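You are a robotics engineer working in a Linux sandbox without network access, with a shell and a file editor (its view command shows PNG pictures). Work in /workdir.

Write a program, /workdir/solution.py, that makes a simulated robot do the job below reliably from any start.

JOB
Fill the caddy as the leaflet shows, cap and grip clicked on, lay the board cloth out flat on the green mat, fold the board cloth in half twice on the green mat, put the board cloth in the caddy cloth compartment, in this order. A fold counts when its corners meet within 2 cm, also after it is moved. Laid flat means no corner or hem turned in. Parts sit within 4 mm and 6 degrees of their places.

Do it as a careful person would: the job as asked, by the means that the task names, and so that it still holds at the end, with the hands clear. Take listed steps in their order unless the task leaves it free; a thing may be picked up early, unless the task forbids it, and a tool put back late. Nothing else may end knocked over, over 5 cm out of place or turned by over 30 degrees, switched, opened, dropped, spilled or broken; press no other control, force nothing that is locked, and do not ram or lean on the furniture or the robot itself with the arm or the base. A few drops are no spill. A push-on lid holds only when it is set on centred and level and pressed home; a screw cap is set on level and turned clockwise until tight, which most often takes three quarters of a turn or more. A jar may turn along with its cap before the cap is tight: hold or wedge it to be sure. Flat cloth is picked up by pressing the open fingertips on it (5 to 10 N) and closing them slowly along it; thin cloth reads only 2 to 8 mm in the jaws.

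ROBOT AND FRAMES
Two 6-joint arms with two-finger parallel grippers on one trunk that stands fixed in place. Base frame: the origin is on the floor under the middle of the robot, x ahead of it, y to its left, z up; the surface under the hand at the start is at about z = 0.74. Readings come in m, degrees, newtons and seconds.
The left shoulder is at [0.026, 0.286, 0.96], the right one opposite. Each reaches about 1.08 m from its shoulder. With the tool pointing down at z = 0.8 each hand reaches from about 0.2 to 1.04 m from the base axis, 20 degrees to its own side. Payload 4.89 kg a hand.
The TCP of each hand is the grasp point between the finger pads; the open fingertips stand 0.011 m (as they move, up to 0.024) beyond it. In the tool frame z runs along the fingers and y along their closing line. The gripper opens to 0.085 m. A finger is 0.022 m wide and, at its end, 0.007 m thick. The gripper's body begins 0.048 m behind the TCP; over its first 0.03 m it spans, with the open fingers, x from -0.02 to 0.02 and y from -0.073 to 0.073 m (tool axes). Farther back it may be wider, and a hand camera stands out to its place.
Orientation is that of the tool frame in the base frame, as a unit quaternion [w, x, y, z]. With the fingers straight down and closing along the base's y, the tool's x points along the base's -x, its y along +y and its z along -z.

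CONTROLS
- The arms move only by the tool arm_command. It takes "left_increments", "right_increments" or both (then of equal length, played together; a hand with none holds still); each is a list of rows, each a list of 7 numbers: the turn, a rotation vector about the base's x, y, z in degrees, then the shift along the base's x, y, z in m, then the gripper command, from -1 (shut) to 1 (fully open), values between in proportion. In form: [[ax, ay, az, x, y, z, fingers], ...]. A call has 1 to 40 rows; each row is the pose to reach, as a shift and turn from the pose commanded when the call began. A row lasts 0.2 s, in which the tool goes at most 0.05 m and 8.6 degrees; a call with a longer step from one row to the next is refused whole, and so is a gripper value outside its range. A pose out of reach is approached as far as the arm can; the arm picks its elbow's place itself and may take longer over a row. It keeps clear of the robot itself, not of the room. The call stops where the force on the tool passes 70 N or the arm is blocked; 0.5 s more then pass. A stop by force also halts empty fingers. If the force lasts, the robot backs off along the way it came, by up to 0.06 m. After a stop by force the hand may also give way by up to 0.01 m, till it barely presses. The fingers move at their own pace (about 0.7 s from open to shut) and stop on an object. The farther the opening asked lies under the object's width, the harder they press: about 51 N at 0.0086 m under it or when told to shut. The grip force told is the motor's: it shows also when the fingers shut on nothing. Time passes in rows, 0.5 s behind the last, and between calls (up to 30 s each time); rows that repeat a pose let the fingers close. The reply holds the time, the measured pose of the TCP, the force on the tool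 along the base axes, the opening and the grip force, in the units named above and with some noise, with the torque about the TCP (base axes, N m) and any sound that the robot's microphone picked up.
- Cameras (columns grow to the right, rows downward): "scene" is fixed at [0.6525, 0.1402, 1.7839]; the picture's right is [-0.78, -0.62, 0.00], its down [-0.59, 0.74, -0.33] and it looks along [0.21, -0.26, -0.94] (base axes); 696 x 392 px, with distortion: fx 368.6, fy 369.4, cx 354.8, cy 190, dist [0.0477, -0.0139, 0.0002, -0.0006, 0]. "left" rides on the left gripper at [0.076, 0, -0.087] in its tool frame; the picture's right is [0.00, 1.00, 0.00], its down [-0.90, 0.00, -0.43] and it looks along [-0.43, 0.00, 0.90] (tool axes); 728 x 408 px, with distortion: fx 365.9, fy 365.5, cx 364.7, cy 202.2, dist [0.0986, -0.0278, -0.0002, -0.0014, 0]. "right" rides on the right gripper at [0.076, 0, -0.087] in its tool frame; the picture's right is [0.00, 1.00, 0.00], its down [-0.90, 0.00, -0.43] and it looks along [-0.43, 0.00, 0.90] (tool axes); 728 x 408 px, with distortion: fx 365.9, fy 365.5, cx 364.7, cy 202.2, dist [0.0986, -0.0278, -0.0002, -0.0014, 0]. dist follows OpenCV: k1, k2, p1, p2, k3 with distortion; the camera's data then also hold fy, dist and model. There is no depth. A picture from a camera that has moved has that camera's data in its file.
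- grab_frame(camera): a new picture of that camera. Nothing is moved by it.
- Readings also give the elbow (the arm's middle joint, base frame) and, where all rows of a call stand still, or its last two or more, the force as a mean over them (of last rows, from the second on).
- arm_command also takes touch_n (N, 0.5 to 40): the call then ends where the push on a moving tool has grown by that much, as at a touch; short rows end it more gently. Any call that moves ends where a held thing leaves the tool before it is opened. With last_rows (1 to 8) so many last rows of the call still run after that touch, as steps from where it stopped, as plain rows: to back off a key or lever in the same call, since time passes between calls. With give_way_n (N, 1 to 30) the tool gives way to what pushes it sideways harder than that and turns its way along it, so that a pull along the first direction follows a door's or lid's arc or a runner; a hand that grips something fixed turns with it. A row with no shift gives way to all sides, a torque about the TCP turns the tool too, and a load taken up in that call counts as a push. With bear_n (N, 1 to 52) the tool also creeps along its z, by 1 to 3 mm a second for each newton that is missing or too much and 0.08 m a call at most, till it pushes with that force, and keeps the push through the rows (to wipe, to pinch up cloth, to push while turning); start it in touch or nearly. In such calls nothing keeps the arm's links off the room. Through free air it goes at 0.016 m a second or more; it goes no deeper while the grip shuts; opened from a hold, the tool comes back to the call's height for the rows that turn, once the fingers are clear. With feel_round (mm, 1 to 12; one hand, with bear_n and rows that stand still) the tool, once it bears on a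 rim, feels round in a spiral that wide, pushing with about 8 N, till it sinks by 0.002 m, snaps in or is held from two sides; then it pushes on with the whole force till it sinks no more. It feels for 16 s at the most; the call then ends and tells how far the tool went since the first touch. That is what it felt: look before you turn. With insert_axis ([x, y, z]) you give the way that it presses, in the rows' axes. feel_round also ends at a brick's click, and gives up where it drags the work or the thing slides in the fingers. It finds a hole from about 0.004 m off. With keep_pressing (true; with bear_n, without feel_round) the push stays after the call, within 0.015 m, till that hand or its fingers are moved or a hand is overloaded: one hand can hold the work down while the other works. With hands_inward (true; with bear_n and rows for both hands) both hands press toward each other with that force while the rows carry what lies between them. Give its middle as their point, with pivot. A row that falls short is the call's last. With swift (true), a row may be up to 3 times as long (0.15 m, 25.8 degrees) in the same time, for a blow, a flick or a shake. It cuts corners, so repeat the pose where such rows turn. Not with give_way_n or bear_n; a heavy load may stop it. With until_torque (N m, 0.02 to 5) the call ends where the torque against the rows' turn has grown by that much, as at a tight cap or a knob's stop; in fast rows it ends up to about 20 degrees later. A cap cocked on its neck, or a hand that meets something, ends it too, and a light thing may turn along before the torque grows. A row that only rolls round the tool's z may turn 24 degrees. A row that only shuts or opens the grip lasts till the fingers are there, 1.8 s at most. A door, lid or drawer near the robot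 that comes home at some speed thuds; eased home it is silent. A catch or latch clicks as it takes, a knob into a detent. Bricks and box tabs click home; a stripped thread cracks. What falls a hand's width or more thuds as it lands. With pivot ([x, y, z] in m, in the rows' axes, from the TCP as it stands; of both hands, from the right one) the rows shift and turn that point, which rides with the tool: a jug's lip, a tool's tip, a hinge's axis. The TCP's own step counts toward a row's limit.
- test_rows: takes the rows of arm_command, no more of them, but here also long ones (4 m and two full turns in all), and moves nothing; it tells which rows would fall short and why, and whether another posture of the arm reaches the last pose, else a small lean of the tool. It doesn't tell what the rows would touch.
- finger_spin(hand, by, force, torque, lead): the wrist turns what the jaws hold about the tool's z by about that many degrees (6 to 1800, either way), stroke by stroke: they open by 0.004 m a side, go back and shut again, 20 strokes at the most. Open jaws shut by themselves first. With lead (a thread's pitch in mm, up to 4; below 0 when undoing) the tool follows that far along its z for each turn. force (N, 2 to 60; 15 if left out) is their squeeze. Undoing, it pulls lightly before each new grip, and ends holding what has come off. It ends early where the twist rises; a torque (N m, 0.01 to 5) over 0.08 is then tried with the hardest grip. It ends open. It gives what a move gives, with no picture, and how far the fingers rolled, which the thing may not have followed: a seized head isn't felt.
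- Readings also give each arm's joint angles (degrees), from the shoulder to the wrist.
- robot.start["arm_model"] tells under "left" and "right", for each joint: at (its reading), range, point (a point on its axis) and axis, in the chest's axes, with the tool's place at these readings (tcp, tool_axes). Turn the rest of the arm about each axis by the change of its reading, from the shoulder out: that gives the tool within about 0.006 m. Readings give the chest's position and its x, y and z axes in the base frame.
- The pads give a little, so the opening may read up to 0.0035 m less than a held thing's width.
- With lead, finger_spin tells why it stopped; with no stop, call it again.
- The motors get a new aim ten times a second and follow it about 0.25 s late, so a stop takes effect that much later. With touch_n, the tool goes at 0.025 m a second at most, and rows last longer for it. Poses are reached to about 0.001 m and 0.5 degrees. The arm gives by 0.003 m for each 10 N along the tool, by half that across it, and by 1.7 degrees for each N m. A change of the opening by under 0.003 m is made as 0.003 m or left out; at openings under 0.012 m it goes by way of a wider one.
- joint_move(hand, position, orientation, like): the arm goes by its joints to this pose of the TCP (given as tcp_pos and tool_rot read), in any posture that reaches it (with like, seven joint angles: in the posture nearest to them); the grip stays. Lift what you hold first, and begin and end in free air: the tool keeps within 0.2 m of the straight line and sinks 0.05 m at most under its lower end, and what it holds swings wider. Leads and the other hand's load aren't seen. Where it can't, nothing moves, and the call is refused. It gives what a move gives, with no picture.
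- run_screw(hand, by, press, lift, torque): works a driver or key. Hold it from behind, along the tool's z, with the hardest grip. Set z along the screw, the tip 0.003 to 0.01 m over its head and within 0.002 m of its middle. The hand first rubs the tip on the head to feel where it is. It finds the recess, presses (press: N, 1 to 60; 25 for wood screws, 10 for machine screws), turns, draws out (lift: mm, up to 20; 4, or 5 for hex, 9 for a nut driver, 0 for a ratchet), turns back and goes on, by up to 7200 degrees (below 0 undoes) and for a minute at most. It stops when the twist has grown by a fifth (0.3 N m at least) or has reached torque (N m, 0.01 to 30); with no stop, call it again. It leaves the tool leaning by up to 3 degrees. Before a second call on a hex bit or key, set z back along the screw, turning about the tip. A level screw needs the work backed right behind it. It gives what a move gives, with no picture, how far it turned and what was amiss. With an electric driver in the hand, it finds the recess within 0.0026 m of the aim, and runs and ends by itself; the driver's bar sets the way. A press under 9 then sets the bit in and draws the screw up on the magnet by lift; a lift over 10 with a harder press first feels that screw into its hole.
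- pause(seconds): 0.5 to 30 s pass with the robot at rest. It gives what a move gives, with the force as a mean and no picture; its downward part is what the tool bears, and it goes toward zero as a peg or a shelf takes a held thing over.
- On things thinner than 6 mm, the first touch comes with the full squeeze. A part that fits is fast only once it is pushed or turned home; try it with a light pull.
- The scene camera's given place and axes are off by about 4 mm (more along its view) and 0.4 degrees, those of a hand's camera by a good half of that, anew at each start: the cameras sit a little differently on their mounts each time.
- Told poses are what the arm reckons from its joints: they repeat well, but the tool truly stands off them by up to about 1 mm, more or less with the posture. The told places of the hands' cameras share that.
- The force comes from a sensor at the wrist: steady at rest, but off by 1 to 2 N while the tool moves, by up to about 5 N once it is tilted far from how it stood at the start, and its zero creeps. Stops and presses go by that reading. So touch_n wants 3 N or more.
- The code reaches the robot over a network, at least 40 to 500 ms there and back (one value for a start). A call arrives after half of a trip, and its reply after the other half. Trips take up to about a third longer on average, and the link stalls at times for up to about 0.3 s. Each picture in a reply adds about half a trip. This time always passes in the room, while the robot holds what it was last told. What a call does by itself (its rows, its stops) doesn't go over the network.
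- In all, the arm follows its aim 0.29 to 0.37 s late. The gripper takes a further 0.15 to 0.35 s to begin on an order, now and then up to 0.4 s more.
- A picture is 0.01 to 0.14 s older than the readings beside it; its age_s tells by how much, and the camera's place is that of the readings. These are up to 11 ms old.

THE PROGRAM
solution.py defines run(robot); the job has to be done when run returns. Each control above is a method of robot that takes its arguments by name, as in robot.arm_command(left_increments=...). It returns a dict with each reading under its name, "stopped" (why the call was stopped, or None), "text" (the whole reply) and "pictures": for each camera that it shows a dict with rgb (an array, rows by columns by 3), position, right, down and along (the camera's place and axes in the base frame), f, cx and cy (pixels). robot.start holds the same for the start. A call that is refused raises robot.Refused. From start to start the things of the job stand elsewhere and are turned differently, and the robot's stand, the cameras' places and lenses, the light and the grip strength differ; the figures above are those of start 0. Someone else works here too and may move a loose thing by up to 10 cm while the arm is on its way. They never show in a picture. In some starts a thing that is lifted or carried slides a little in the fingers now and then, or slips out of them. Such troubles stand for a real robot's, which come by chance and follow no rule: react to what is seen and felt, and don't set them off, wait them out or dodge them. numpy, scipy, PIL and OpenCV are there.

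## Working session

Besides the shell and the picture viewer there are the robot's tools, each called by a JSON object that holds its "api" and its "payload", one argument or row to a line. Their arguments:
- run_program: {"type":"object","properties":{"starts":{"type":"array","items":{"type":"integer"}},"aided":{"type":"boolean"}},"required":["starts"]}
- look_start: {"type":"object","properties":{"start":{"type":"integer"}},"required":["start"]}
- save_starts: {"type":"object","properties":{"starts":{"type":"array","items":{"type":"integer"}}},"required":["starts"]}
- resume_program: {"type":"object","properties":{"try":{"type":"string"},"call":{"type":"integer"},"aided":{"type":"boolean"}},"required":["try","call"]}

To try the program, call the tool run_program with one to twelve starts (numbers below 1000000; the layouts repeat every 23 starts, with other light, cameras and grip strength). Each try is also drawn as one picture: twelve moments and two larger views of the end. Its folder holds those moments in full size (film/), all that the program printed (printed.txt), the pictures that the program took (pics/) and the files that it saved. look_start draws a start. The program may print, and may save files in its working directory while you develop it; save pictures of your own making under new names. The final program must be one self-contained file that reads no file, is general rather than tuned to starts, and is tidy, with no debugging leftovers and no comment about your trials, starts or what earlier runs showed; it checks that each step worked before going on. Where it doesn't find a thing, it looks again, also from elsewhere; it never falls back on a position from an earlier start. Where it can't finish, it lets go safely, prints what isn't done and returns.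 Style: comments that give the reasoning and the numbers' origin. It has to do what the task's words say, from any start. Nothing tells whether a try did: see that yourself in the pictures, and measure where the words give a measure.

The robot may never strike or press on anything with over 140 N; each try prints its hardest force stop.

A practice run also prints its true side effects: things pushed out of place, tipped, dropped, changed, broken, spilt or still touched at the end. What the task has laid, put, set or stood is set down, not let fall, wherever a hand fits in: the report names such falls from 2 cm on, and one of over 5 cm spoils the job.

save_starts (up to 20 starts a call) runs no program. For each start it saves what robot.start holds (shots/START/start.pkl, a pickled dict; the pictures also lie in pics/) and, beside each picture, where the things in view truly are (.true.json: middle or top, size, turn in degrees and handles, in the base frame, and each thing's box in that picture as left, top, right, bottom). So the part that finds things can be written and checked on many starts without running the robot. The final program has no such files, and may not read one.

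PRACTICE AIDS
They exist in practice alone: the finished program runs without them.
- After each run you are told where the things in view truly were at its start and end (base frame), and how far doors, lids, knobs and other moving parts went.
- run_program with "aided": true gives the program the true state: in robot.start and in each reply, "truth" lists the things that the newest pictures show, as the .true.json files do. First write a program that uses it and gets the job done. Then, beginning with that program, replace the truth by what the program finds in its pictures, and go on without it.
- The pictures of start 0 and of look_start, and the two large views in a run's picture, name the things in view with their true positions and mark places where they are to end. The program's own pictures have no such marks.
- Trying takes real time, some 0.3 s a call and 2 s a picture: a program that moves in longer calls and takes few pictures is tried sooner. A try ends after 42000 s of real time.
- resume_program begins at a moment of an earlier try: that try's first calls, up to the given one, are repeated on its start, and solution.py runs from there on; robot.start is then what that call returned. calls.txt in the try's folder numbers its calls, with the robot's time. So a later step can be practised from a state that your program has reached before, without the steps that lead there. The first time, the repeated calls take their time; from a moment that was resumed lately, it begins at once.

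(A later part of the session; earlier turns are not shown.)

{"api": "run_program", "payload": {
  "starts": [1,2,3,5,6,8,9,10,11,12,13,22],
  "aided": true
}}

```text
start 1: the program ran to its end; ended at 333 s after 203 calls; force stops 0; side effects: none; picture: runs/044_start1/film.png
truly, at the start (base frame, m): kit caddy middle [0.814, -0.057, 0.76], turned -106.0 degrees; kit pen middle [0.945, -0.428, 0.812], turned -90.0 degrees; kit pen middle [0.945, -0.336, 0.812], turned -90.0 degrees; kit pen middle [0.945, -0.474, 0.812], turned -90.0 degrees; kit pen middle [0.945, -0.382, 0.812], turned -90.0 degrees; cleaner bottle middle [0.83, -0.413, 0.798], turned 84.0 degrees; eraser pad middle [0.701, -0.431, 0.751], turned -91.0 degrees; spray cap middle [0.903, -0.46, 0.755], turned 94.0 degrees; eraser grip middle [1.088, -0.351, 0.751], turned 43.0 degrees; board cloth middle [0.807, 0.395, 0.761], its own corners [[0.713, 0.338, 0.741], [0.814, 0.37, 0.741], [0.873, 0.502, 0.741], [0.808, 0.344, 0.751]], 20% lying open; green mat top [0.835, 0.108, 0.742], turned -90.0 degrees; caddy cloth compartment top [0.764, -0.043, 0.746], turned -106.0 degrees
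truly, at the end (base frame, m): kit caddy middle [0.753, -0.187, 0.758], turned -91.0 degrees; kit pen middle [0.888, -0.107, 0.812], turned -25.0 degrees; kit pen middle [0.888, -0.143, 0.812], turned 47.0 degrees; kit pen middle [0.887, -0.179, 0.812], turned 4.0 degrees; kit pen middle [0.887, -0.215, 0.812], turned 3.0 degrees; cleaner bottle middle [0.857, -0.262, 0.803], turned 117.0 degrees; eraser pad middle [0.836, -0.153, 0.782], turned -91.0 degrees; spray cap middle [0.857, -0.262, 0.851], turned 131.0 degrees; eraser grip middle [0.836, -0.153, 0.797], turned 89.0 degrees; board cloth middle [0.807, 0.395, 0.761], its own corners [[0.713, 0.338, 0.741], [0.814, 0.37, 0.741], [0.873, 0.502, 0.741], [0.808, 0.344, 0.751]], 20% lying open; green mat top [0.835, 0.108, 0.742], turned -90.0 degrees; caddy cloth compartment top [0.701, -0.187, 0.744], turned -91.0 degrees
DONE

start 2: the program ran to its end; ended at 305 s after 187 calls; force stops 0; side effects: none; picture: runs/044_start2/film.png
truly, at the start (base frame, m): kit caddy middle [0.76, -0.118, 0.759], turned -177.0 degrees; kit pen middle [0.945, -0.428, 0.812], turned -90.0 degrees; kit pen middle [0.945, -0.336, 0.812], turned -90.0 degrees; kit pen middle [0.945, -0.474, 0.812], turned -90.0 degrees; kit pen middle [0.945, -0.382, 0.812], turned -90.0 degrees; cleaner bottle middle [0.968, -0.253, 0.798], turned -42.0 degrees; eraser pad middle [0.825, -0.399, 0.751], turned -119.0 degrees; spray cap middle [1.024, -0.455, 0.755], turned 141.0 degrees; eraser grip middle [0.737, -0.581, 0.751], turned 166.0 degrees; board cloth middle [0.87, 0.356, 0.76], its own corners [[0.759, 0.319, 0.741], [0.872, 0.333, 0.741], [0.947, 0.454, 0.741], [0.874, 0.292, 0.742]], 23% lying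 open; green mat top [0.835, 0.108, 0.742], turned -90.0 degrees; caddy cloth compartment top [0.758, -0.066, 0.746], turned -177.0 degrees
truly, at the end (base frame, m): kit caddy middle [0.757, -0.183, 0.758], turned -90.0 degrees; kit pen middle [0.892, -0.101, 0.812], turned 8.0 degrees; kit pen middle [0.892, -0.137, 0.812], turned 33.0 degrees; kit pen middle [0.892, -0.173, 0.812], turned 12.0 degrees; kit pen middle [0.891, -0.209, 0.812], turned 6.0 degrees; cleaner bottle middle [0.861, -0.257, 0.803], turned 50.0 degrees; eraser pad middle [0.84, -0.149, 0.782], turned -90.0 degrees; spray cap middle [0.861, -0.257, 0.851], turned -113.0 degrees; eraser grip middle [0.84, -0.149, 0.797], turned -90.0 degrees; board cloth middle [0.87, 0.356, 0.76], its own corners [[0.759, 0.319, 0.741], [0.872, 0.333, 0.741], [0.947, 0.454, 0.741], [0.874, 0.292, 0.742]], 23% lying open; green mat top [0.835, 0.108, 0.742], turned -90.0 degrees; caddy cloth compartment top [0.705, -0.183, 0.744], turned -90.0 degrees
NOT IN PLACE pad
   found pad [ 0.7979 -0.1978  0.7692] 1.0000
DONE

start 3: the program ran to its end; ended at 339 s after 180 calls; force stops 0; side effects: none; picture: runs/044_start3/film.png
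truly, at the start (base frame, m): kit caddy middle [0.765, -0.004, 0.76], turned -161.0 degrees; kit pen middle [0.945, -0.328, 0.812], turned -90.0 degrees; kit pen middle [0.945, -0.236, 0.812], turned -90.0 degrees; kit pen middle [0.945, -0.374, 0.812], turned -90.0 degrees; kit pen middle [0.945, -0.282, 0.812], turned -90.0 degrees; cleaner bottle middle [0.837, -0.258, 0.798], turned -160.0 degrees; eraser pad middle [0.697, -0.271, 0.751], turned -45.0 degrees; spray cap middle [1.033, -0.386, 0.755], turned -31.0 degrees; eraser grip middle [0.875, -0.49, 0.751], turned -152.0 degrees; board cloth middle [0.877, 0.426, 0.759], its own corners [[0.771, 0.399, 0.741], [0.873, 0.407, 0.741], [0.978, 0.521, 0.741], [0.863, 0.364, 0.743]], 26% lying open; green mat top [0.835, 0.208, 0.742], turned -90.0 degrees; caddy cloth compartment top [0.748, 0.046, 0.746], turned -161.0 degrees
truly, at the end (base frame, m): kit caddy middle [0.756, -0.083, 0.758], turned -91.0 degrees; kit pen middle [0.891, -0.003, 0.812], turned -3.0 degrees; kit pen middle [0.891, -0.039, 0.812], turned 39.0 degrees; kit pen middle [0.89, -0.074, 0.812], turned -2.0 degrees; kit pen middle [0.89, -0.11, 0.812], turned -6.0 degrees; cleaner bottle middle [0.86, -0.158, 0.803], turned -77.0 degrees; eraser pad middle [0.839, -0.049, 0.782], turned 89.0 degrees; spray cap middle [0.86, -0.158, 0.851], turned 58.0 degrees; eraser grip middle [0.839, -0.049, 0.797], turned -91.0 degrees; board cloth middle [0.877, 0.426, 0.759], its own corners [[0.771, 0.399, 0.741], [0.873, 0.407, 0.741], [0.978, 0.521, 0.741], [0.863, 0.364, 0.743]], 26% lying open; green mat top [0.835, 0.208, 0.742], turned -90.0 degrees; caddy cloth compartment top [0.704, -0.082, 0.744], turned -91.0 degrees
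DONE

start 5: the program ran to its end; ended at 340 s after 191 calls; force stops 0; side effects: none; picture: runs/044_start5/film.png
truly, at the start (base frame, m): kit caddy middle [0.852, -0.216, 0.759], turned 103.0 degrees; kit pen middle [0.945, -0.528, 0.812], turned -90.0 degrees; kit pen middle [0.945, -0.436, 0.812], turned -90.0 degrees; kit pen middle [0.945, -0.574, 0.812], turned -90.0 degrees; kit pen middle [0.945, -0.482, 0.812], turned -90.0 degrees; cleaner bottle middle [0.652, -0.519, 0.798], turned 86.0 degrees; eraser pad middle [0.814, -0.468, 0.751], turned 1.0 degrees; spray cap middle [0.998, -0.539, 0.755], turned -129.0 degrees; eraser grip middle [0.866, -0.66, 0.751], turned -68.0 degrees; board cloth middle [0.836, 0.192, 0.763], its own corners [[0.731, 0.125, 0.745], [0.826, 0.184, 0.741], [0.894, 0.309, 0.743], [0.846, 0.125, 0.743]], 22% lying open; green mat top [0.835, 0.008, 0.742], turned -90.0 degrees; caddy cloth compartment top [0.903, -0.204, 0.746], turned 103.0 degrees
truly, at the end (base frame, m): kit caddy middle [0.755, -0.279, 0.758], turned -90.0 degrees; kit pen middle [0.89, -0.198, 0.812], turned 97.0 degrees; kit pen middle [0.89, -0.234, 0.812], turned 57.0 degrees; kit pen middle [0.89, -0.27, 0.812], turned 33.0 degrees; kit pen middle [0.89, -0.306, 0.812], turned 24.0 degrees; cleaner bottle middle [0.859, -0.355, 0.803], turned -80.0 degrees; eraser pad middle [0.837, -0.247, 0.782], turned -90.0 degrees; spray cap middle [0.859, -0.355, 0.851], turned 55.0 degrees; eraser grip middle [0.837, -0.247, 0.797], turned 89.0 degrees; board cloth middle [0.836, 0.192, 0.763], its own corners [[0.731, 0.125, 0.745], [0.826, 0.184, 0.741], [0.894, 0.309, 0.743], [0.846, 0.125, 0.743]], 22% lying open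; green mat top [0.835, 0.008, 0.742], turned -90.0 degrees; caddy cloth compartment top [0.703, -0.279, 0.744], turned -90.0 degrees
boxed in cap
DONE

start 6: the program ran to its end; ended at 410 s after 194 calls; force stops 0; side effects: none; picture: runs/044_start6/film.png
truly, at the start (base frame, m): kit caddy middle [0.814, -0.053, 0.76], turned -120.0 degrees; kit pen middle [0.945, -0.428, 0.812], turned -90.0 degrees; kit pen middle [0.945, -0.336, 0.812], turned -90.0 degrees; kit pen middle [0.945, -0.474, 0.812], turned -90.0 degrees; kit pen middle [0.945, -0.382, 0.812], turned -90.0 degrees; cleaner bottle middle [1.032, -0.283, 0.798], turned 111.0 degrees; eraser pad middle [1.009, -0.597, 0.751], turned -135.0 degrees; spray cap middle [0.739, -0.352, 0.755], turned 40.0 degrees; eraser grip middle [0.786, -0.541, 0.751], turned -32.0 degrees; board cloth middle [0.824, 0.338, 0.76], its own corners [[0.771, 0.249, 0.744], [0.809, 0.329, 0.741], [0.829, 0.483, 0.741], [0.876, 0.272, 0.745]], 20% lying open; green mat top [0.835, 0.108, 0.742], turned -90.0 degrees; caddy cloth compartment top [0.769, -0.026, 0.746], turned -120.0 degrees
truly, at the end (base frame, m): kit caddy middle [0.753, -0.192, 0.758], turned -91.0 degrees; kit pen middle [0.888, -0.112, 0.812], turned -12.0 degrees; kit pen middle [0.887, -0.148, 0.812], turned 41.0 degrees; kit pen middle [0.887, -0.184, 0.812], turned 6.0 degrees; kit pen middle [0.887, -0.22, 0.812], turned -6.0 degrees; cleaner bottle middle [0.856, -0.268, 0.803], turned 153.0 degrees; eraser pad middle [0.836, -0.162, 0.785], turned -91.0 degrees; spray cap middle [0.856, -0.268, 0.851], turned 80.0 degrees; eraser grip middle [0.836, -0.162, 0.8], turned 90.0 degrees; board cloth middle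 [0.824, 0.338, 0.76], its own corners [[0.771, 0.249, 0.744], [0.809, 0.329, 0.741], [0.829, 0.483, 0.741], [0.876, 0.272, 0.745]], 20% lying open; green mat top [0.835, 0.108, 0.742], turned -90.0 degrees; caddy cloth compartment top [0.701, -0.192, 0.744], turned -91.0 degrees
NOT IN PLACE pad
   found pad [ 0.8637 -0.1065  0.7724] 1.0000
DONE

start 8: the program ran to its end; ended at 341 s after 189 calls; force stops 0; side effects: none; picture: runs/044_start8/film.png
truly, at the start (base frame, m): kit caddy middle [0.857, -0.108, 0.76], turned -107.0 degrees; kit pen middle [0.945, -0.478, 0.812], turned -90.0 degrees; kit pen middle [0.945, -0.386, 0.812], turned -90.0 degrees; kit pen middle [0.945, -0.524, 0.812], turned -90.0 degrees; kit pen middle [0.945, -0.432, 0.812], turned -90.0 degrees; cleaner bottle middle [1.132, -0.404, 0.798], turned -61.0 degrees; eraser pad middle [0.755, -0.52, 0.751], turned 29.0 degrees; spray cap middle [1.059, -0.447, 0.755], turned 28.0 degrees; eraser grip middle [0.825, -0.339, 0.751], turned -177.0 degrees; board cloth middle [0.848, 0.242, 0.762], its own corners [[0.76, 0.172, 0.743], [0.847, 0.232, 0.742], [0.898, 0.363, 0.741], [0.854, 0.18, 0.743]], 25% lying open; green mat top [0.835, 0.058, 0.742], turned -90.0 degrees; caddy cloth compartment top [0.807, -0.093, 0.746], turned -107.0 degrees
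truly, at the end (base frame, m): kit caddy middle [0.756, -0.233, 0.758], turned -90.0 degrees; kit pen middle [0.891, -0.151, 0.812], turned -43.0 degrees; kit pen middle [0.89, -0.188, 0.812], turned 48.0 degrees; kit pen middle [0.89, -0.224, 0.812], turned 9.0 degrees; kit pen middle [0.89, -0.26, 0.812], turned 3.0 degrees; cleaner bottle middle [0.86, -0.307, 0.803], turned -35.0 degrees; eraser pad middle [0.839, -0.199, 0.782], turned 90.0 degrees; spray cap middle [0.86, -0.307, 0.851], turned 56.0 degrees; eraser grip middle [0.839, -0.199, 0.797], turned -90.0 degrees; board cloth middle [0.848, 0.242, 0.762], its own corners [[0.76, 0.172, 0.743], [0.847, 0.232, 0.742], [0.898, 0.363, 0.741], [0.854, 0.18, 0.743]], 25% lying open; green mat top [0.835, 0.058, 0.742], turned -90.0 degrees; caddy cloth compartment top [0.704, -0.233, 0.744], turned -90.0 degrees
DONE

start 9: the program ran to its end; ended at 410 s after 190 calls; force stops 0; side effects: none; picture: runs/044_start9/film.png
truly, at the start (base frame, m): kit caddy middle [0.881, -0.304, 0.758], turned -89.0 degrees; kit pen middle [0.945, -0.528, 0.812], turned -90.0 degrees; kit pen middle [0.945, -0.436, 0.812], turned -90.0 degrees; kit pen middle [0.945, -0.574, 0.812], turned -90.0 degrees; kit pen middle [0.945, -0.482, 0.812], turned -90.0 degrees; cleaner bottle middle [0.956, -0.623, 0.798], turned 35.0 degrees; eraser pad middle [0.653, -0.49, 0.751], turned -156.0 degrees; spray cap middle [1.027, -0.49, 0.755], turned 69.0 degrees; eraser grip middle [0.789, -0.506, 0.751], turned -138.0 degrees; board cloth middle [0.882, 0.263, 0.758], its own corners [[0.772, 0.229, 0.742], [0.879, 0.228, 0.741], [0.927, 0.386, 0.745], [0.921, 0.161, 0.743]], 30% lying open;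 green mat top [0.835, 0.008, 0.742], turned -90.0 degrees; caddy cloth compartment top [0.829, -0.305, 0.744], turned -89.0 degrees
truly, at the end (base frame, m): kit caddy middle [0.755, -0.28, 0.758], turned -90.0 degrees; kit pen middle [0.889, -0.199, 0.812], turned -55.0 degrees; kit pen middle [0.89, -0.235, 0.812], turned 42.0 degrees; kit pen middle [0.889, -0.271, 0.812], turned 10.0 degrees; kit pen middle [0.889, -0.307, 0.812], turned 1.0 degrees; cleaner bottle middle [0.859, -0.355, 0.803], turned 40.0 degrees; eraser pad middle [0.838, -0.247, 0.782], turned -91.0 degrees; spray cap middle [0.859, -0.355, 0.851], turned 76.0 degrees; eraser grip middle [0.838, -0.247, 0.797], turned -91.0 degrees; board cloth middle [0.882, 0.263, 0.758], its own corners [[0.772, 0.229, 0.742], [0.879, 0.228, 0.741], [0.927, 0.386, 0.745], [0.921, 0.161, 0.743]], 30% lying open; green mat top [0.835, 0.008, 0.742], turned -90.0 degrees; caddy cloth compartment top [0.703, -0.28, 0.744], turned -90.0 degrees
DONE

start 10: the program ran to its end; ended at 372 s after 189 calls; force stops 0; side effects: none; picture: runs/044_start10/film.png
truly, at the start (base frame, m): kit caddy middle [0.822, -0.1, 0.76], turned -106.0 degrees; kit pen middle [0.945, -0.428, 0.812], turned -90.0 degrees; kit pen middle [0.945, -0.336, 0.812], turned -90.0 degrees; kit pen middle [0.945, -0.474, 0.812], turned -90.0 degrees; kit pen middle [0.945, -0.382, 0.812], turned -90.0 degrees; cleaner bottle middle [1.066, -0.397, 0.798], turned -2.0 degrees; eraser pad middle [0.779, -0.343, 0.751], turned 131.0 degrees; spray cap middle [0.922, -0.547, 0.755], turned 94.0 degrees; eraser grip middle [0.724, -0.5, 0.751], turned -1.0 degrees; board cloth middle [0.864, 0.332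, 0.757], its own corners [[0.749, 0.325, 0.741], [0.843, 0.33, 0.741], [0.994, 0.404, 0.741], [0.862, 0.266, 0.743]], 27% lying open; green mat top [0.835, 0.108, 0.742], turned -90.0 degrees; caddy cloth compartment top [0.772, -0.085, 0.746], turned -106.0 degrees
truly, at the end (base frame, m): kit caddy middle [0.754, -0.184, 0.758], turned -90.0 degrees; kit pen middle [0.889, -0.103, 0.812], turned -30.0 degrees; kit pen middle [0.889, -0.138, 0.812], turned 44.0 degrees; kit pen middle [0.889, -0.175, 0.812], turned -2.0 degrees; kit pen middle [0.888, -0.211, 0.812], turned -7.0 degrees; cleaner bottle middle [0.858, -0.258, 0.803], turned 21.0 degrees; eraser pad middle [0.837, -0.149, 0.782], turned 90.0 degrees; spray cap middle [0.858, -0.258, 0.851], turned 130.0 degrees; eraser grip middle [0.837, -0.149, 0.797], turned 90.0 degrees; board cloth middle [0.864, 0.332, 0.757], its own corners [[0.749, 0.325, 0.741], [0.843, 0.33, 0.741], [0.994, 0.404, 0.741], [0.862, 0.266, 0.743]], 27% lying open; green mat top [0.835, 0.108, 0.742], turned -90.0 degrees; caddy cloth compartment top [0.702, -0.183, 0.744], turned -90.0 degrees
DONE

start 11: the program ran to its end; ended at 406 s after 193 calls; force stops 0; side effects: none; picture: runs/044_start11/film.png
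truly, at the start (base frame, m): kit caddy middle [0.781, -0.127, 0.76], turned 167.0 degrees; kit pen middle [0.945, -0.428, 0.812], turned -90.0 degrees; kit pen middle [0.945, -0.336, 0.812], turned -90.0 degrees; kit pen middle [0.945, -0.474, 0.812], turned -90.0 degrees; kit pen middle [0.945, -0.382, 0.812], turned -90.0 degrees; cleaner bottle middle [0.87, -0.523, 0.798], turned -34.0 degrees; eraser pad middle [0.756, -0.466, 0.751], turned 89.0 degrees; spray cap middle [0.966, -0.162, 0.755], turned -58.0 degrees; eraser grip middle [1.066, -0.376, 0.751], turned -135.0 degrees; board cloth middle [0.834, 0.303, 0.76], its own corners [[0.743, 0.262, 0.743], [0.836, 0.3, 0.741], [0.885, 0.395, 0.749], [0.846, 0.228, 0.743]], 23% lying open; green mat top [0.835, 0.108, 0.742], turned -90.0 degrees; caddy cloth compartment top [0.793, -0.076, 0.746], turned 167.0 degrees
truly, at the end (base frame, m): kit caddy middle [0.755, -0.181, 0.758], turned -90.0 degrees; kit pen middle [0.889, -0.101, 0.812], turned 24.0 degrees; kit pen middle [0.89, -0.136, 0.812], turned 38.0 degrees; kit pen middle [0.889, -0.173, 0.812], turned 29.0 degrees; kit pen middle [0.889, -0.208, 0.812], turned 12.0 degrees; cleaner bottle middle [0.858, -0.257, 0.803], turned 93.0 degrees; eraser pad middle [0.837, -0.148, 0.782], turned -90.0 degrees; spray cap middle [0.858, -0.257, 0.851], turned 40.0 degrees; eraser grip middle [0.837, -0.148, 0.797], turned -90.0 degrees; board cloth middle [0.834, 0.303, 0.76], its own corners [[0.743, 0.262, 0.743], [0.836, 0.3, 0.741], [0.885, 0.395, 0.749], [0.846, 0.228, 0.743]], 23% lying open; green mat top [0.835, 0.108, 0.742], turned -90.0 degrees; caddy cloth compartment top [0.703, -0.181, 0.744], turned -90.0 degrees
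DONE

start 12: the program ran to its end; ended at 453 s after 209 calls; force stops 0; side effects: none; picture: runs/044_start12/film.png
truly, at the start (base frame, m): kit caddy middle [0.853, -0.157, 0.76], turned 156.0 degrees; kit pen middle [0.945, -0.478, 0.812], turned -90.0 degrees; kit pen middle [0.945, -0.386, 0.812], turned -90.0 degrees; kit pen middle [0.945, -0.524, 0.812], turned -90.0 degrees; kit pen middle [0.945, -0.432, 0.812], turned -90.0 degrees; cleaner bottle middle [1.102, -0.404, 0.798], turned 13.0 degrees; eraser pad middle [0.718, -0.5, 0.751], turned -18.0 degrees; spray cap middle [0.838, -0.606, 0.755], turned 59.0 degrees; eraser grip middle [0.686, -0.398, 0.751], turned -14.0 degrees; board cloth middle [0.832, 0.259, 0.759], its own corners [[0.74, 0.218, 0.743], [0.835, 0.244, 0.741], [0.939, 0.362, 0.741], [0.846, 0.171, 0.755]], 21% lying open; green mat top [0.835, 0.058, 0.742], turned -90.0 degrees; caddy cloth compartment top [0.874, -0.11, 0.746], turned 156.0 degrees
truly, at the end (base frame, m): kit caddy middle [0.854, -0.156, 0.76], turned 157.0 degrees; kit pen middle [0.876, -0.313, 0.812], turned 164.0 degrees; kit pen middle [0.843, -0.298, 0.812], turned -85.0 degrees; kit pen middle [0.945, -0.524, 0.812], turned -90.0 degrees; kit pen middle [0.776, -0.269, 0.813], turned -75.0 degrees; cleaner bottle middle [1.102, -0.404, 0.798], turned 13.0 degrees; eraser pad middle [0.853, -0.244, 0.783], turned -23.0 degrees; spray cap middle [0.838, -0.606, 0.755], turned 59.0 degrees; eraser grip middle [0.853, -0.244, 0.798], turned -23.0 degrees; board cloth middle [0.832, 0.259, 0.759], its own corners [[0.74, 0.218, 0.743], [0.835, 0.244, 0.741], [0.939, 0.362, 0.741], [0.846, 0.171, 0.755]], 21% lying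 open; green mat top [0.835, 0.058, 0.742], turned -90.0 degrees; caddy cloth compartment top [0.875, -0.108, 0.746], turned 157.0 degrees
boxed in bottle
boxed in bottle
boxed in bottle
NOT IN PLACE black pen
   found black pen [ 0.8682 -0.3177  0.745 ] 1.0000
SLIPPED black pen 279.4000 [ 0.8716 -0.3173  0.8654]
   found black pen [ 0.8748 -0.3137  0.745 ] 1.0000
SLIPPED black pen 306.5000 [ 0.8767 -0.3156  0.8714]
   found black pen [ 0.8758 -0.3135  0.745 ] 1.0000
SLIPPED black pen 339.1000 [ 0.8778 -0.3148  0.8704]
   found black pen [ 0.8758 -0.3137  0.7448] 1.0000
SLIPPED black pen 371.6000 [ 0.8767 -0.3167  0.8757]
   found black pen [ 0.8754 -0.3135  0.745 ] 1.0000
SLIPPED black pen 399.8000 [ 0.8775 -0.3148  0.8724]
   found black pen [ 0.8747 -0.3124  0.7451] 1.0000
SLIPPED black pen 432.0000 [ 0.8755 -0.3146  0.8724]
   found black pen [ 0.8754 -0.3146  0.7451] 1.0000
TROUBLE the black pen is not in its place

start 13: the program ran to its end; ended at 323 s after 178 calls; force stops 0; side effects: none; picture: runs/044_start13/film.png
truly, at the start (base frame, m): kit caddy middle [0.765, -0.077, 0.76], turned -157.0 degrees; kit pen middle [0.945, -0.428, 0.812], turned -90.0 degrees; kit pen middle [0.945, -0.336, 0.812], turned -90.0 degrees; kit pen middle [0.945, -0.474, 0.812], turned -90.0 degrees; kit pen middle [0.945, -0.382, 0.812], turned -90.0 degrees; cleaner bottle middle [0.974, -0.558, 0.798], turned 176.0 degrees; eraser pad middle [0.7, -0.323, 0.751], turned -18.0 degrees; spray cap middle [0.797, -0.525, 0.755], turned -133.0 degrees; eraser grip middle [0.837, -0.413, 0.751], turned 146.0 degrees; board cloth middle [0.836, 0.305, 0.762], its own corners [[0.749, 0.251, 0.743], [0.848, 0.287, 0.741], [0.877, 0.395, 0.743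], [0.868, 0.23, 0.743]], 19% lying open; green mat top [0.835, 0.108, 0.742], turned -90.0 degrees; caddy cloth compartment top [0.744, -0.029, 0.746], turned -157.0 degrees
truly, at the end (base frame, m): kit caddy middle [0.756, -0.188, 0.758], turned -90.0 degrees; kit pen middle [0.89, -0.106, 0.812], turned -5.0 degrees; kit pen middle [0.89, -0.142, 0.812], turned 44.0 degrees; kit pen middle [0.89, -0.178, 0.812], turned 3.0 degrees; kit pen middle [0.889, -0.214, 0.812], turned -7.0 degrees; cleaner bottle middle [0.86, -0.262, 0.803], turned -94.0 degrees; eraser pad middle [0.838, -0.154, 0.782], turned 90.0 degrees; spray cap middle [0.86, -0.262, 0.851], turned -40.0 degrees; eraser grip middle [0.838, -0.154, 0.797], turned -91.0 degrees; board cloth middle [0.836, 0.305, 0.762], its own corners [[0.749, 0.251, 0.743], [0.848, 0.287, 0.741], [0.877, 0.395, 0.743], [0.868, 0.23, 0.743]], 19% lying open; green mat top [0.835, 0.108, 0.742], turned -90.0 degrees; caddy cloth compartment top [0.704, -0.188, 0.744], turned -90.0 degrees
DONE

start 22: the program ran to its end; ended at 488 s after 244 calls; force stops 0; side effects: none; picture: runs/044_start22/film.png
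truly, at the start (base frame, m): kit caddy middle [0.828, -0.1, 0.76], turned -70.0 degrees; kit pen middle [0.945, -0.428, 0.812], turned -90.0 degrees; kit pen middle [0.945, -0.336, 0.812], turned -90.0 degrees; kit pen middle [0.945, -0.474, 0.812], turned -90.0 degrees; kit pen middle [0.945, -0.382, 0.812], turned -90.0 degrees; cleaner bottle middle [0.842, -0.543, 0.798], turned -91.0 degrees; eraser pad middle [0.645, -0.319, 0.751], turned 151.0 degrees; spray cap middle [0.68, -0.435, 0.755], turned 51.0 degrees; eraser grip middle [0.831, -0.327, 0.751], turned -60.0 degrees; board cloth middle [0.815, 0.403, 0.761], its own corners [[0.741, 0.312, 0.744], [0.815, 0.401, 0.741], [0.82, 0.545, 0.741], [0.841, 0.337, 0.757]], 20% lying open; green mat top [0.835, 0.108, 0.742], turned -90.0 degrees; caddy cloth compartment top [0.779, -0.118, 0.745], turned -70.0 degrees
truly, at the end (base frame, m): kit caddy middle [0.753, -0.188, 0.758], turned -91.0 degrees; kit pen middle [0.888, -0.107, 0.812], turned 110.0 degrees; kit pen middle [0.887, -0.143, 0.812], turned 42.0 degrees; kit pen middle [0.887, -0.179, 0.812], turned 3.0 degrees; kit pen middle [0.886, -0.215, 0.812], turned 1.0 degrees; cleaner bottle middle [0.856, -0.263, 0.803], turned -80.0 degrees; eraser pad middle [0.836, -0.154, 0.782], turned 90.0 degrees; spray cap middle [0.856, -0.263, 0.851], turned 57.0 degrees; eraser grip middle [0.836, -0.154, 0.797], turned -90.0 degrees; board cloth middle [0.815, 0.403, 0.761], its own corners [[0.741, 0.312, 0.744], [0.815, 0.401, 0.741], [0.82, 0.545, 0.741], [0.841, 0.337, 0.757]], 20% lying open; green mat top [0.835, 0.108, 0.742], turned -90.0 degrees; caddy cloth compartment top [0.701, -0.187, 0.744], turned -91.0 degrees
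SLIPPED black pen 221.5000 [ 0.7816 -0.3912  0.9725]
   found black pen [ 0.7883 -0.3759  0.7478] -0.0010
MOVED black pen False
DONE
```

```bash
cd /workdir/runs && grep -v '^  pic' 044_start12/log.txt | grep -n -A42 'take black pen' | head -75 | cut -c1-200; echo -----; grep -v '^  pic' 044_start6/log.txt | grep -A45 'take pad' | head -64 | cut -c1-200; grep -h 'BAD' 044_*/log.txt | cut -c1-100 | head -40
```

```text
99:take black pen [ 0.9457 -0.4782  0.7455] lean 15 roll -44 [0.     0.     0.1493] 0.0139 True
100-  check black pen match 1.00 views 1.00 [-1.2  0.7 -0. ] 1.9
101-    audit black pen err [-0.6  0.5  0.5] tilt 0  
102-  check black pen match 0.98 views 1.00 [ 1.6 -1.7  0.1] -3.6
103-    audit black pen err [ 1.1 -1.2  0.6] tilt 0  
104-  at [-0.0002 -0.0004 -0.0003] [ 0.  -0.3  1.2]
105-  held 0.0159 30.8000 [ 0.12 -0.18  1.32] [-0.0003 -0.0004 -0.0004]
106-put black pen [ 0.8681 -0.3147  0.8707] roll 152 [-0.015   0.      0.1448]
107-  load black pen match 0.66 views 0.45 [ 0.1  0.1 -5.8]
108-    inhand black pen err [-1.3  0.8  1.1] tilt 0  
109-  check caddy match 1.00 views 3.77 [ 3.8 -3.   0.1] 0.1
110-    audit caddy err [ 2.  -1.9  3. ] tilt 0 yaw -0.2 BAD
111-  check caddy match 1.00 views 2.32 [-0.6 -0.2  0.2] 0.2
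112-  touch black pen [ 0.0002 -0.0003  0.0209] [-0.1  0.   0.5]
113-   ! 236.4000 the right tool went since the first touch: [-0.0021, 0.0031, -0.0309]
114-   ! 236.4000 stopped in row 3 (right hand): it sank and bears again, or is held from two sides; the commanded pose is now the measured one
115-  felt black pen [-0.0021  0.0029 -0.01  ] [-0.02 -0.16  5.53] 0.0157
116-  check black pen match 0.50 views 1.00 [-0.4 -2.2 -0. ] -1.0
117-    audit black pen err [ 2.2 -1.1  5.2] tilt 1  BAD
118-NOT IN PLACE black pen
119-  search black pen ['0.91/3.0', '0.75/3.0', '0.57/1.0', '0.43/1.0'] [ 0.8682 -0.3177  0.745 ] 1.0000
120-    audit black pen err [-0.8 -1.8  0. ] tilt 1  
121-   found black pen [ 0.8682 -0.3177  0.745 ] 1.0000
122:take black pen [ 0.8682 -0.3177  0.745 ] lean 15 roll -16 [-0.035  -0.08    0.1498] 0.0087 True
123-  check black pen match 0.89 views 1.00 [ 1.7  2.  -0. ] 2.4
124-    audit black pen err [ 0.9  0.3 -0. ] tilt 1  
125-  check black pen match 1.00 views 0.09 [ 0.2 -0.8  0. ] -0.0
126-  at [-0.0001 -0.001   0.    ] [-0.2  0.3  7.8]
127-  held 0.0351 20.3000 [-0.1  -0.65  7.55] [ 0.0005 -0.0011 -0.0006]
128-SLIPPED black pen 279.4000 [ 0.8716 -0.3173  0.8654]
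129-   ! 280.9000 stopped in row 1 (right hand): the held thing left the tool; the commanded pose is now the measured one
130-   ! 282.2000 stopped in row 2 (right hand): the held thing left the tool; the commanded pose is now the measured one
131-  search black pen ['0.95/3.0', '0.88/3.0', '0.55/1.0', '0.36/2.0'] [ 0.8748 -0.3137  0.745 ] 1.0000
132-    audit black pen err [-0.2 -1.7 -0. ] tilt 1  
133-   found black pen [ 0.8748 -0.3137  0.745 ] 1.0000
134:take black pen [ 0.8748 -0.3137  0.745 ] lean 15 roll -11 [-0.035  -0.08    0.1498] 0.0099 True
135-  check black pen match 0.95 views 1.00 [ 1.8  2.2 -0. ] 2.0
136-    audit black pen err [ 1.6  0.5 -0. ] tilt 1  
137-  check black pen match 0.60 views 0.15 [-0.9  0.4  0. ] 0.0
138-  at [-0.0011 -0.0038  0.0054] [ 0.5  0.3 -0.2]
139-SLIPPED black pen 306.5000 [ 0.8767 -0.3156  0.8714]
140-  search black pen ['0.90/3.0', '0.80/3.0', '0.59/1.0', '0.47/2.0'] [ 0.8758 -0.3135  0.745 ] 1.0000
141-    audit black pen err [-0.2 -1.5  0. ] tilt 1  
142-   found black pen [ 0.8758 -0.3135  0.745 ] 1.0000
143:take black pen [ 0.8758 -0.3135  0.745 ] lean 15 roll -16 [-0.035  -0.08    0.1498] 0.0095 True
144-  check black pen match 0.90 views 1.00 [ 1.7  1.9 -0. ] 2.4
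145-    audit black pen err [1.5 0.4 0. ] tilt 1  
146-  check black pen match 0.67 views 0.19 [ 3.8 -0.7  0. ] 0.8
147-  at [-0.0009 -0.0028  0.0044] [ 0.7  0.  -0.5]
148-SLIPPED black pen 339.1000 [ 0.8778 -0.3148  0.8704]
149-  search black pen ['0.93/3.0', '0.73/3.0', '0.57/1.0', '0.49/2.0'] [ 0.8758 -0.3137  0.7448] 1.0000
150-    audit black pen err [-0.2 -0.7 -0.2] tilt 1  
151-   found black pen [ 0.8758 -0.3137  0.7448] 1.0000
152:take black pen [ 0.8758 -0.3137  0.7448] lean 15 roll -13 [-0.035 -0.08   0.15 ] 0.0093 True
153-  check black pen match 0.85 views 1.00 [ 1.7  2.  -0. ] 1.4
154-    audit black pen err [ 1.5  1.2 -0.2] tilt 1  
155-  check black pen match 1.00 views 0.03 [-0.   0.2  0. ] 0.0
156-  at [-0.0021 -0.0046  0.0099] [0.2 0.3 0.4]
157-SLIPPED black pen 371.6000 [ 0.8767 -0.3167  0.8757]
158-  search black pen ['0.88/3.0', '0.72/3.0', '0.50/1.0', '0.45/2.0'] [ 0.8754 -0.3135  0.745 ] 1.0000
159-    audit black pen err [-0.6 -1.5  0. ] tilt 1  
160-   found black pen [ 0.8754 -0.3135  0.745 ] 1.0000
161:take black pen [ 0.8754 -0.3135  0.745 ] lean 15 roll -11 [-0.035  -0.08    0.1498] 0.0096 True
162-  check black pen match 0.95 views 1.00 [ 1.4  2.3 -0. ] 1.6
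163-    audit black pen err [0.8 0.8 0. ] tilt 1  
164-  check black pen match 0.50 views 0.12 [0.  0.1 0. ] -0.0
165-  at [-0.0005 -0.0033  0.0064] [0.  0.3 0.7]
166-SLIPPED black pen 399.8000 [ 0.8775 -0.3148  0.8724]
167-  search black pen ['0.91/3.0', '0.80/3.0', '0.50/1.0', '0.45/1.0'] [ 0.8747 -0.3124  0.7451] 1.0000
168-    audit black pen err [-0.3 -0.4  0.1] tilt 0  
169-   found black pen [ 0.8747 -0.3124  0.7451] 1.0000
170:take black pen [ 0.8747 -0.3124  0.7451] lean 15 roll -11 [-0.035  -0.08    0.1497] 0.0094 True
171-  check black pen match 0.86 views 1.00 [ 1.8  2.1 -0. ] 2.5
172-    audit black pen err [1.4 1.8 0.1] tilt 0  
173-  check black pen match 0.60 views 0.15 [10.4  4.1 -0. ] 0.1
-----
take pad [ 1.0107 -0.5985  0.7399] lean 27 roll 68 [-0.015   0.      0.1501] 0.0639 True
  check pad match 1.00 views 0.77 [ 0.   1.  -0.3] 0.1
    audit pad err [ 1.8 -0.5  0.1] tilt 0 yaw 0.1 
  check pad match 1.00 views 1.00 [ 0.6  0.9 -0.1] -0.0
    audit pad err [2.3 0.5 0. ] tilt 0 yaw 0.0 
  at [-0.0006  0.0002 -0.001 ] [ 0.5  0.7 -1.1]
  held 0.0473 57.0000 [ 0.54  0.55 -1.2 ] [-0.0005  0.0002 -0.0008]
put pad [ 0.8617 -0.1059  0.7992] roll 50 [0.     0.     0.1182]
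  load pad match 1.00 views 0.66 [ 0.2 -0.2  0.8]
    inhand pad err [ 1.2  1.1 -1.2] tilt 0 yaw 0.1 
  check caddy match 1.00 views 5.14 [ 0.1  0.8 -0.4] -0.1
    audit caddy err [ 1.5  0.3 -1.1] tilt 1 yaw 0.0 
  check caddy match 1.00 views 4.53 [ 0.   0.1 -0.3] 0.1
    audit caddy err [ 1.6  0.4 -1.4] tilt 1 yaw 0.1 
  touch pad [-0.0001 -0.0013  0.0042] [0.3 0.8 0.4]
   ! 116.3000 the right tool went since the first touch: [-0.0017, -0.0031, -0.0001]
  felt pad [-0.0017 -0.0041  0.004 ] [-0.04 -0.24  6.15] 0.0468
  check pad match 1.00 views 0.80 [-1.7 -5.   0.8] 0.9
    audit pad err [ 1.5  0.2 -2.9] tilt 2 yaw 0.0 BAD
  check caddy match 1.00 views 5.75 [ 0.4 -3.2  0. ] 1.8
    audit caddy err [ 1.   0.2 -1.3] tilt 1 yaw -0.1 
NOT IN PLACE pad
  search pad ['0.88/3.0', '0.37/3.0', '0.27/2.5'] [ 0.8637 -0.1065  0.7724] 1.0000
    audit pad err [ 3.7  1.5 -3.1] tilt 2 yaw 0.9 BAD
   found pad [ 0.8637 -0.1065  0.7724] 1.0000
take grip [ 0.7871 -0.5425  0.7389] lean 0 roll -12 [0.     0.     0.1511] 0.0975 True
  check grip match 1.00 views 1.00 [ 0.2  0.3 -0.3] 0.1
    audit grip err [ 1.2 -1.2 -1.4] tilt 0 yaw -0.1 
  check grip match 1.00 views 1.00 [ 0.2  0.  -0.1] 0.0
    audit grip err [ 1.4 -1.2 -1.4] tilt 0 yaw -0.0 
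  at [-0.0007 -0.001   0.0001] [ 0.4 -0.3  0. ]
  held 0.0473 56.2000 [ 0.31 -0.24 -0.09] [-0.0006 -0.0009  0.0001]
put grip [ 0.8637 -0.1066  0.8151] roll 50 [0.     0.     0.1031]
  load grip match 1.00 views 0.25 [ 0.4 -0.3  0.9]
    inhand grip err [ 0.5  1.  -1.3] tilt 1 yaw -0.5 
  check caddy match 1.00 views 8.00 [-0.1 -0.4  0.3] 0.1
    audit caddy err [ 0.8 -0.2 -1. ] tilt 1 yaw -0.0 
  check caddy match 1.00 views 3.74 [-0.2 -0.2 -0.2] -0.0
    audit caddy err [ 0.6 -0.4 -1.2] tilt 1 yaw -0.1 
  touch grip [-0.0001 -0.0001  0.0047] [-0.2  0.   1.6]
  press 20 [ 0.8637 -0.1068  0.8179] [-1.21  0.16 15.54] 0.0468
   ! 169.3000 heard: snap
  press 36 [ 0.8636 -0.1064  0.8165] [-7.35 -2.18 32.53] 0.0468
  CLICK grip True [0.0002 0.0007 0.0013]
  check grip match 1.00 views 1.00 [ 0.4 -0.4  1.2] 0.3
    audit grip err [ 0.7 -0.4 -1.9] tilt 2 yaw 0.2 
    audit pad err [0.4 0.1 4.2] tilt 0 yaw -0.1 BAD
    inhand pad err [-0.8 -0.   4.1] tilt 0 yaw 0.2 BAD
    audit pad err [-1.2 -0.3  3.9] tilt 0 yaw 1.2 BAD
    audit grip err [-1.8  0.6  3.5] tilt 0 yaw -0.3 BAD
    audit grip err [-1.   0.5  3.2] tilt 0 yaw -0.3 BAD
    audit grip err [-0.1  0.8  3.2] tilt 0 yaw -0.5 BAD
    audit caddy err [-2.2  1.2  2.8] tilt 0 yaw 0.1 BAD
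    audit caddy err [-1.7  1.6  2.7] tilt 0 yaw -0.0 BAD
    audit blue pen err [-2.   1.5  4.9] tilt 0  BAD
    audit caddy err [-1.8  1.6  2.7] tilt 0 yaw -0.6 BAD
    audit caddy err [-2.6  1.3  2.8] tilt 0 yaw -0.4 BAD
    audit caddy err [-2.4  1.5  3. ] tilt 0 yaw -0.4 BAD
    audit green pen err [-1.9  1.9  4.4] tilt 1  BAD
    audit caddy err [-1.7  1.1  2.9] tilt 0 yaw -0.3 BAD
    audit caddy err [ 2.  -1.9  3. ] tilt 0 yaw -0.2 BAD
    audit black pen err [ 2.2 -1.1  5.2] tilt 1  BAD
    inhand grip err [ 1.3  1.4 -2.4] tilt 0 yaw 0.7 BAD
    audit pad err [-0.1  1.9 -2.3] tilt 0 yaw 0.1 BAD
    audit caddy err [ 1.4  0.5 -3.2] tilt 1 yaw -0.3 BAD
    audit caddy err [ 1.2  0.  -3.5] tilt 1 yaw -0.2 BAD
    audit pad err [ 1.4  0.2 -3.6] tilt 1 yaw -0.2 BAD
    audit grip err [ 0.7 -0.3 -3.3] tilt 0 yaw 0.2 BAD
    inhand grip err [ 0.6  0.5 -3. ] tilt 1 yaw -0.3 BAD
    audit caddy err [ 1.3  0.2 -3.2] tilt 1 yaw -0.3 BAD
    audit caddy err [ 1.  -0.1 -3.4] tilt 1 yaw -0.2 BAD
    audit grip err [ 0.9  0.1 -3.7] tilt 1 yaw -0.2 BAD
    audit caddy err [ 1.5  0.  -3. ] tilt 1 yaw -0.4 BAD
    audit bottle err [ 1.7  0.6 -2.6] tilt 0  BAD
    audit bottle err [ 1.6  0.2 -2.6] tilt 0  BAD
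    inhand bottle err [ 1.2  0.4 -2.8] tilt 2  BAD
    audit bottle err [ 0.9  0.9 -2.8] tilt 1  BAD
    audit caddy err [ 1.3  1.  -2.8] tilt 1 yaw -0.5 BAD
    audit caddy err [ 0.5  2.3 -2.5] tilt 1 yaw -0.4 BAD
    audit caddy err [ 0.5  2.2 -2.3] tilt 1 yaw -0.5 BAD
    audit cap err [ 0.   2.  -3.4] tilt 1  BAD
    audit caddy err [ 0.3  2.2 -2.4] tilt 1 yaw -0.5 BAD
    audit black pen err [ 8.  -9.2 -0. ] tilt 0  BAD
    audit black pen err [ 0.4 -1.   4.8] tilt 0  BAD
    audit black pen err [-1.8  0.1  4.8] tilt 0  BAD
    audit black pen err [-1.8 -0.   4.8] tilt 0  BAD
```

```bash
cd /workdir/runs && for s in 1 2 3 5 6 8 9 10 11 12 13 22; do echo "== $s"; grep -h 'CLICK\|felt\|pop\|thud' 044_start$s/log.txt | cut -c1-90 | tr '\n' '|'; echo; done; grep -h -A1 'press 20\|press 36' 044_start1/log.txt 044_start9/log.txt | cut -c1-100
```

```text
== 1
  CLICK grip True [ 0.0007  0.0003 -0.0001]|  felt cap [-0.0004  0.0003  0.0006] [0.78 0.09 4.43] 0.0248|  CLICK cap True [ 0.0008  0.0003 -0.001 ]|
== 2
  CLICK grip True [ 0.001   0.0001 -0.0001]|  CLICK cap True [ 0.0007 -0.0009  0.0023]|  felt blue pen [0.0003 0.0004 0.0016] [-0.66 -0.5   4.11] 0.0160|  felt red pen [0.0001 0.0002 0.0038] [-1.1  -0.57  4.97] 0.0156|  felt green pen [-0.0026 -0.0019  0.0054] [-0.27  0.08  7.42] 0.0160|
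== 3
  CLICK grip True [ 0.0008 -0.0005  0.0001]|  CLICK cap True [ 0.0008  0.0007 -0.0001]|  felt blue pen [ 0.0011 -0.0025  0.0001] [-2.33 -1.47  7.42] 0.0158|  felt green pen [-0.0018 -0.0013  0.    ] [-1.66 -0.57  7.35] 0.0158|
== 5
  CLICK grip True [ 0.0008 -0.      0.0004]|  CLICK cap True [ 0.0019  0.0002 -0.003 ]|  felt red pen [-0.0016 -0.0007 -0.0019] [-1.25 -1.45  8.14] 0.0157|
== 6
  felt pad [-0.0017 -0.0041  0.004 ] [-0.04 -0.24  6.15] 0.0468|  CLICK grip True [0.0002 0.0007 0.0013]|  CLICK cap True [ 0.0006  0.0002 -0.0012]|
== 8
  CLICK grip True [0.0008 0.0004 0.0003]|  CLICK cap True [ 0.0005 -0.0002  0.0005]|  felt blue pen [ 0.0003 -0.0013 -0.0007] [-0.83  0.02  6.68] 0.0160|
== 9
  CLICK grip True [ 0.0012  0.0003 -0.0001]|  CLICK cap True [ 0.0012 -0.001  -0.0005]|  felt green pen [-0.0025 -0.001  -0.0004] [-0.46 -0.03  6.84] 0.0156|
== 10
  CLICK grip True [0.0003 0.0004 0.0005]|  CLICK cap True [ 0.0005 -0.0001 -0.0005]|  felt black pen [-0.0005  0.0002  0.001 ] [-0.76 -0.01  6.78] 0.0157|
== 11
  CLICK grip True [ 0.0002  0.0004 -0.0007]|  CLICK cap True [ 0.0014  0.0001 -0.0019]|  felt black pen [ 0.0006 -0.002  -0.0007] [-0.7  -0.66  6.57] 0.0156|  felt red pen [-0.0019 -0.0012 -0.0016] [-1.1   0.38  6.99] 0.0156|
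== 12
  CLICK grip True [ 0.0011 -0.0003  0.0005]|  felt blue pen [ 0.0016 -0.0041 -0.0076] [ 0.1  -0.22  6.94] 0.0159|  felt green pen [ 0.001  -0.0033 -0.0083] [-0.01 -0.57  6.69] 0.0159|  felt black pen [-0.0021  0.0029 -0.01  ] [-0.02 -0.16  5.53] 0.0157|
== 13
  CLICK grip True [ 0.0013 -0.0002  0.0003]|  CLICK cap True [ 0.0011  0.0005 -0.0004]|
== 22
  CLICK grip True [ 0.0009 -0.0003 -0.0018]|  CLICK cap True [ 0.0013 -0.0002 -0.0017]|  felt black pen [ 0.0008 -0.002   0.0072] [0.09 0.75 8.24] 0.0155|  felt blue pen [ 0.0013  0.0013 -0.0018] [-0.18  0.45  7.43] 0.0160|  felt green pen [-0.0025 -0.0011 -0.001 ] [0.12 0.32 7.39] 0.0155|
  press 20 [ 0.847  -0.0668  0.8158] [-3.13 -1.61 16.15] 0.0467
   ! 137.0000 heard: snap
  press 36 [ 0.8471 -0.0665  0.8149] [-7.29 -3.66 32.78] 0.0467
  CLICK grip True [ 0.0007  0.0003 -0.0001]
--
  press 20 [ 0.833  -0.1789  0.8679] [ 1.31  0.24 15.65] 0.0248
  CLICK cap True [ 0.0008  0.0003 -0.001 ]
--
  press 20 [ 0.902  -0.2666  0.8137] [-4.01 -0.47 16.31] 0.0468
   ! 135.6000 heard: snap
  press 36 [ 0.9026 -0.2667  0.8127] [-5.75 -1.04 32.62] 0.0468
  CLICK grip True [ 0.0012  0.0003 -0.0001]
--
  press 20 [ 0.9278 -0.3735  0.868 ] [-2.98 -0.98 16.01] 0.0244
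   ! 209.1000 heard: snap
  press 36 [ 0.9276 -0.3736  0.867 ] [-6.08 -1.23 32.45] 0.0244
  CLICK cap True [ 0.0012 -0.001  -0.0005]
```

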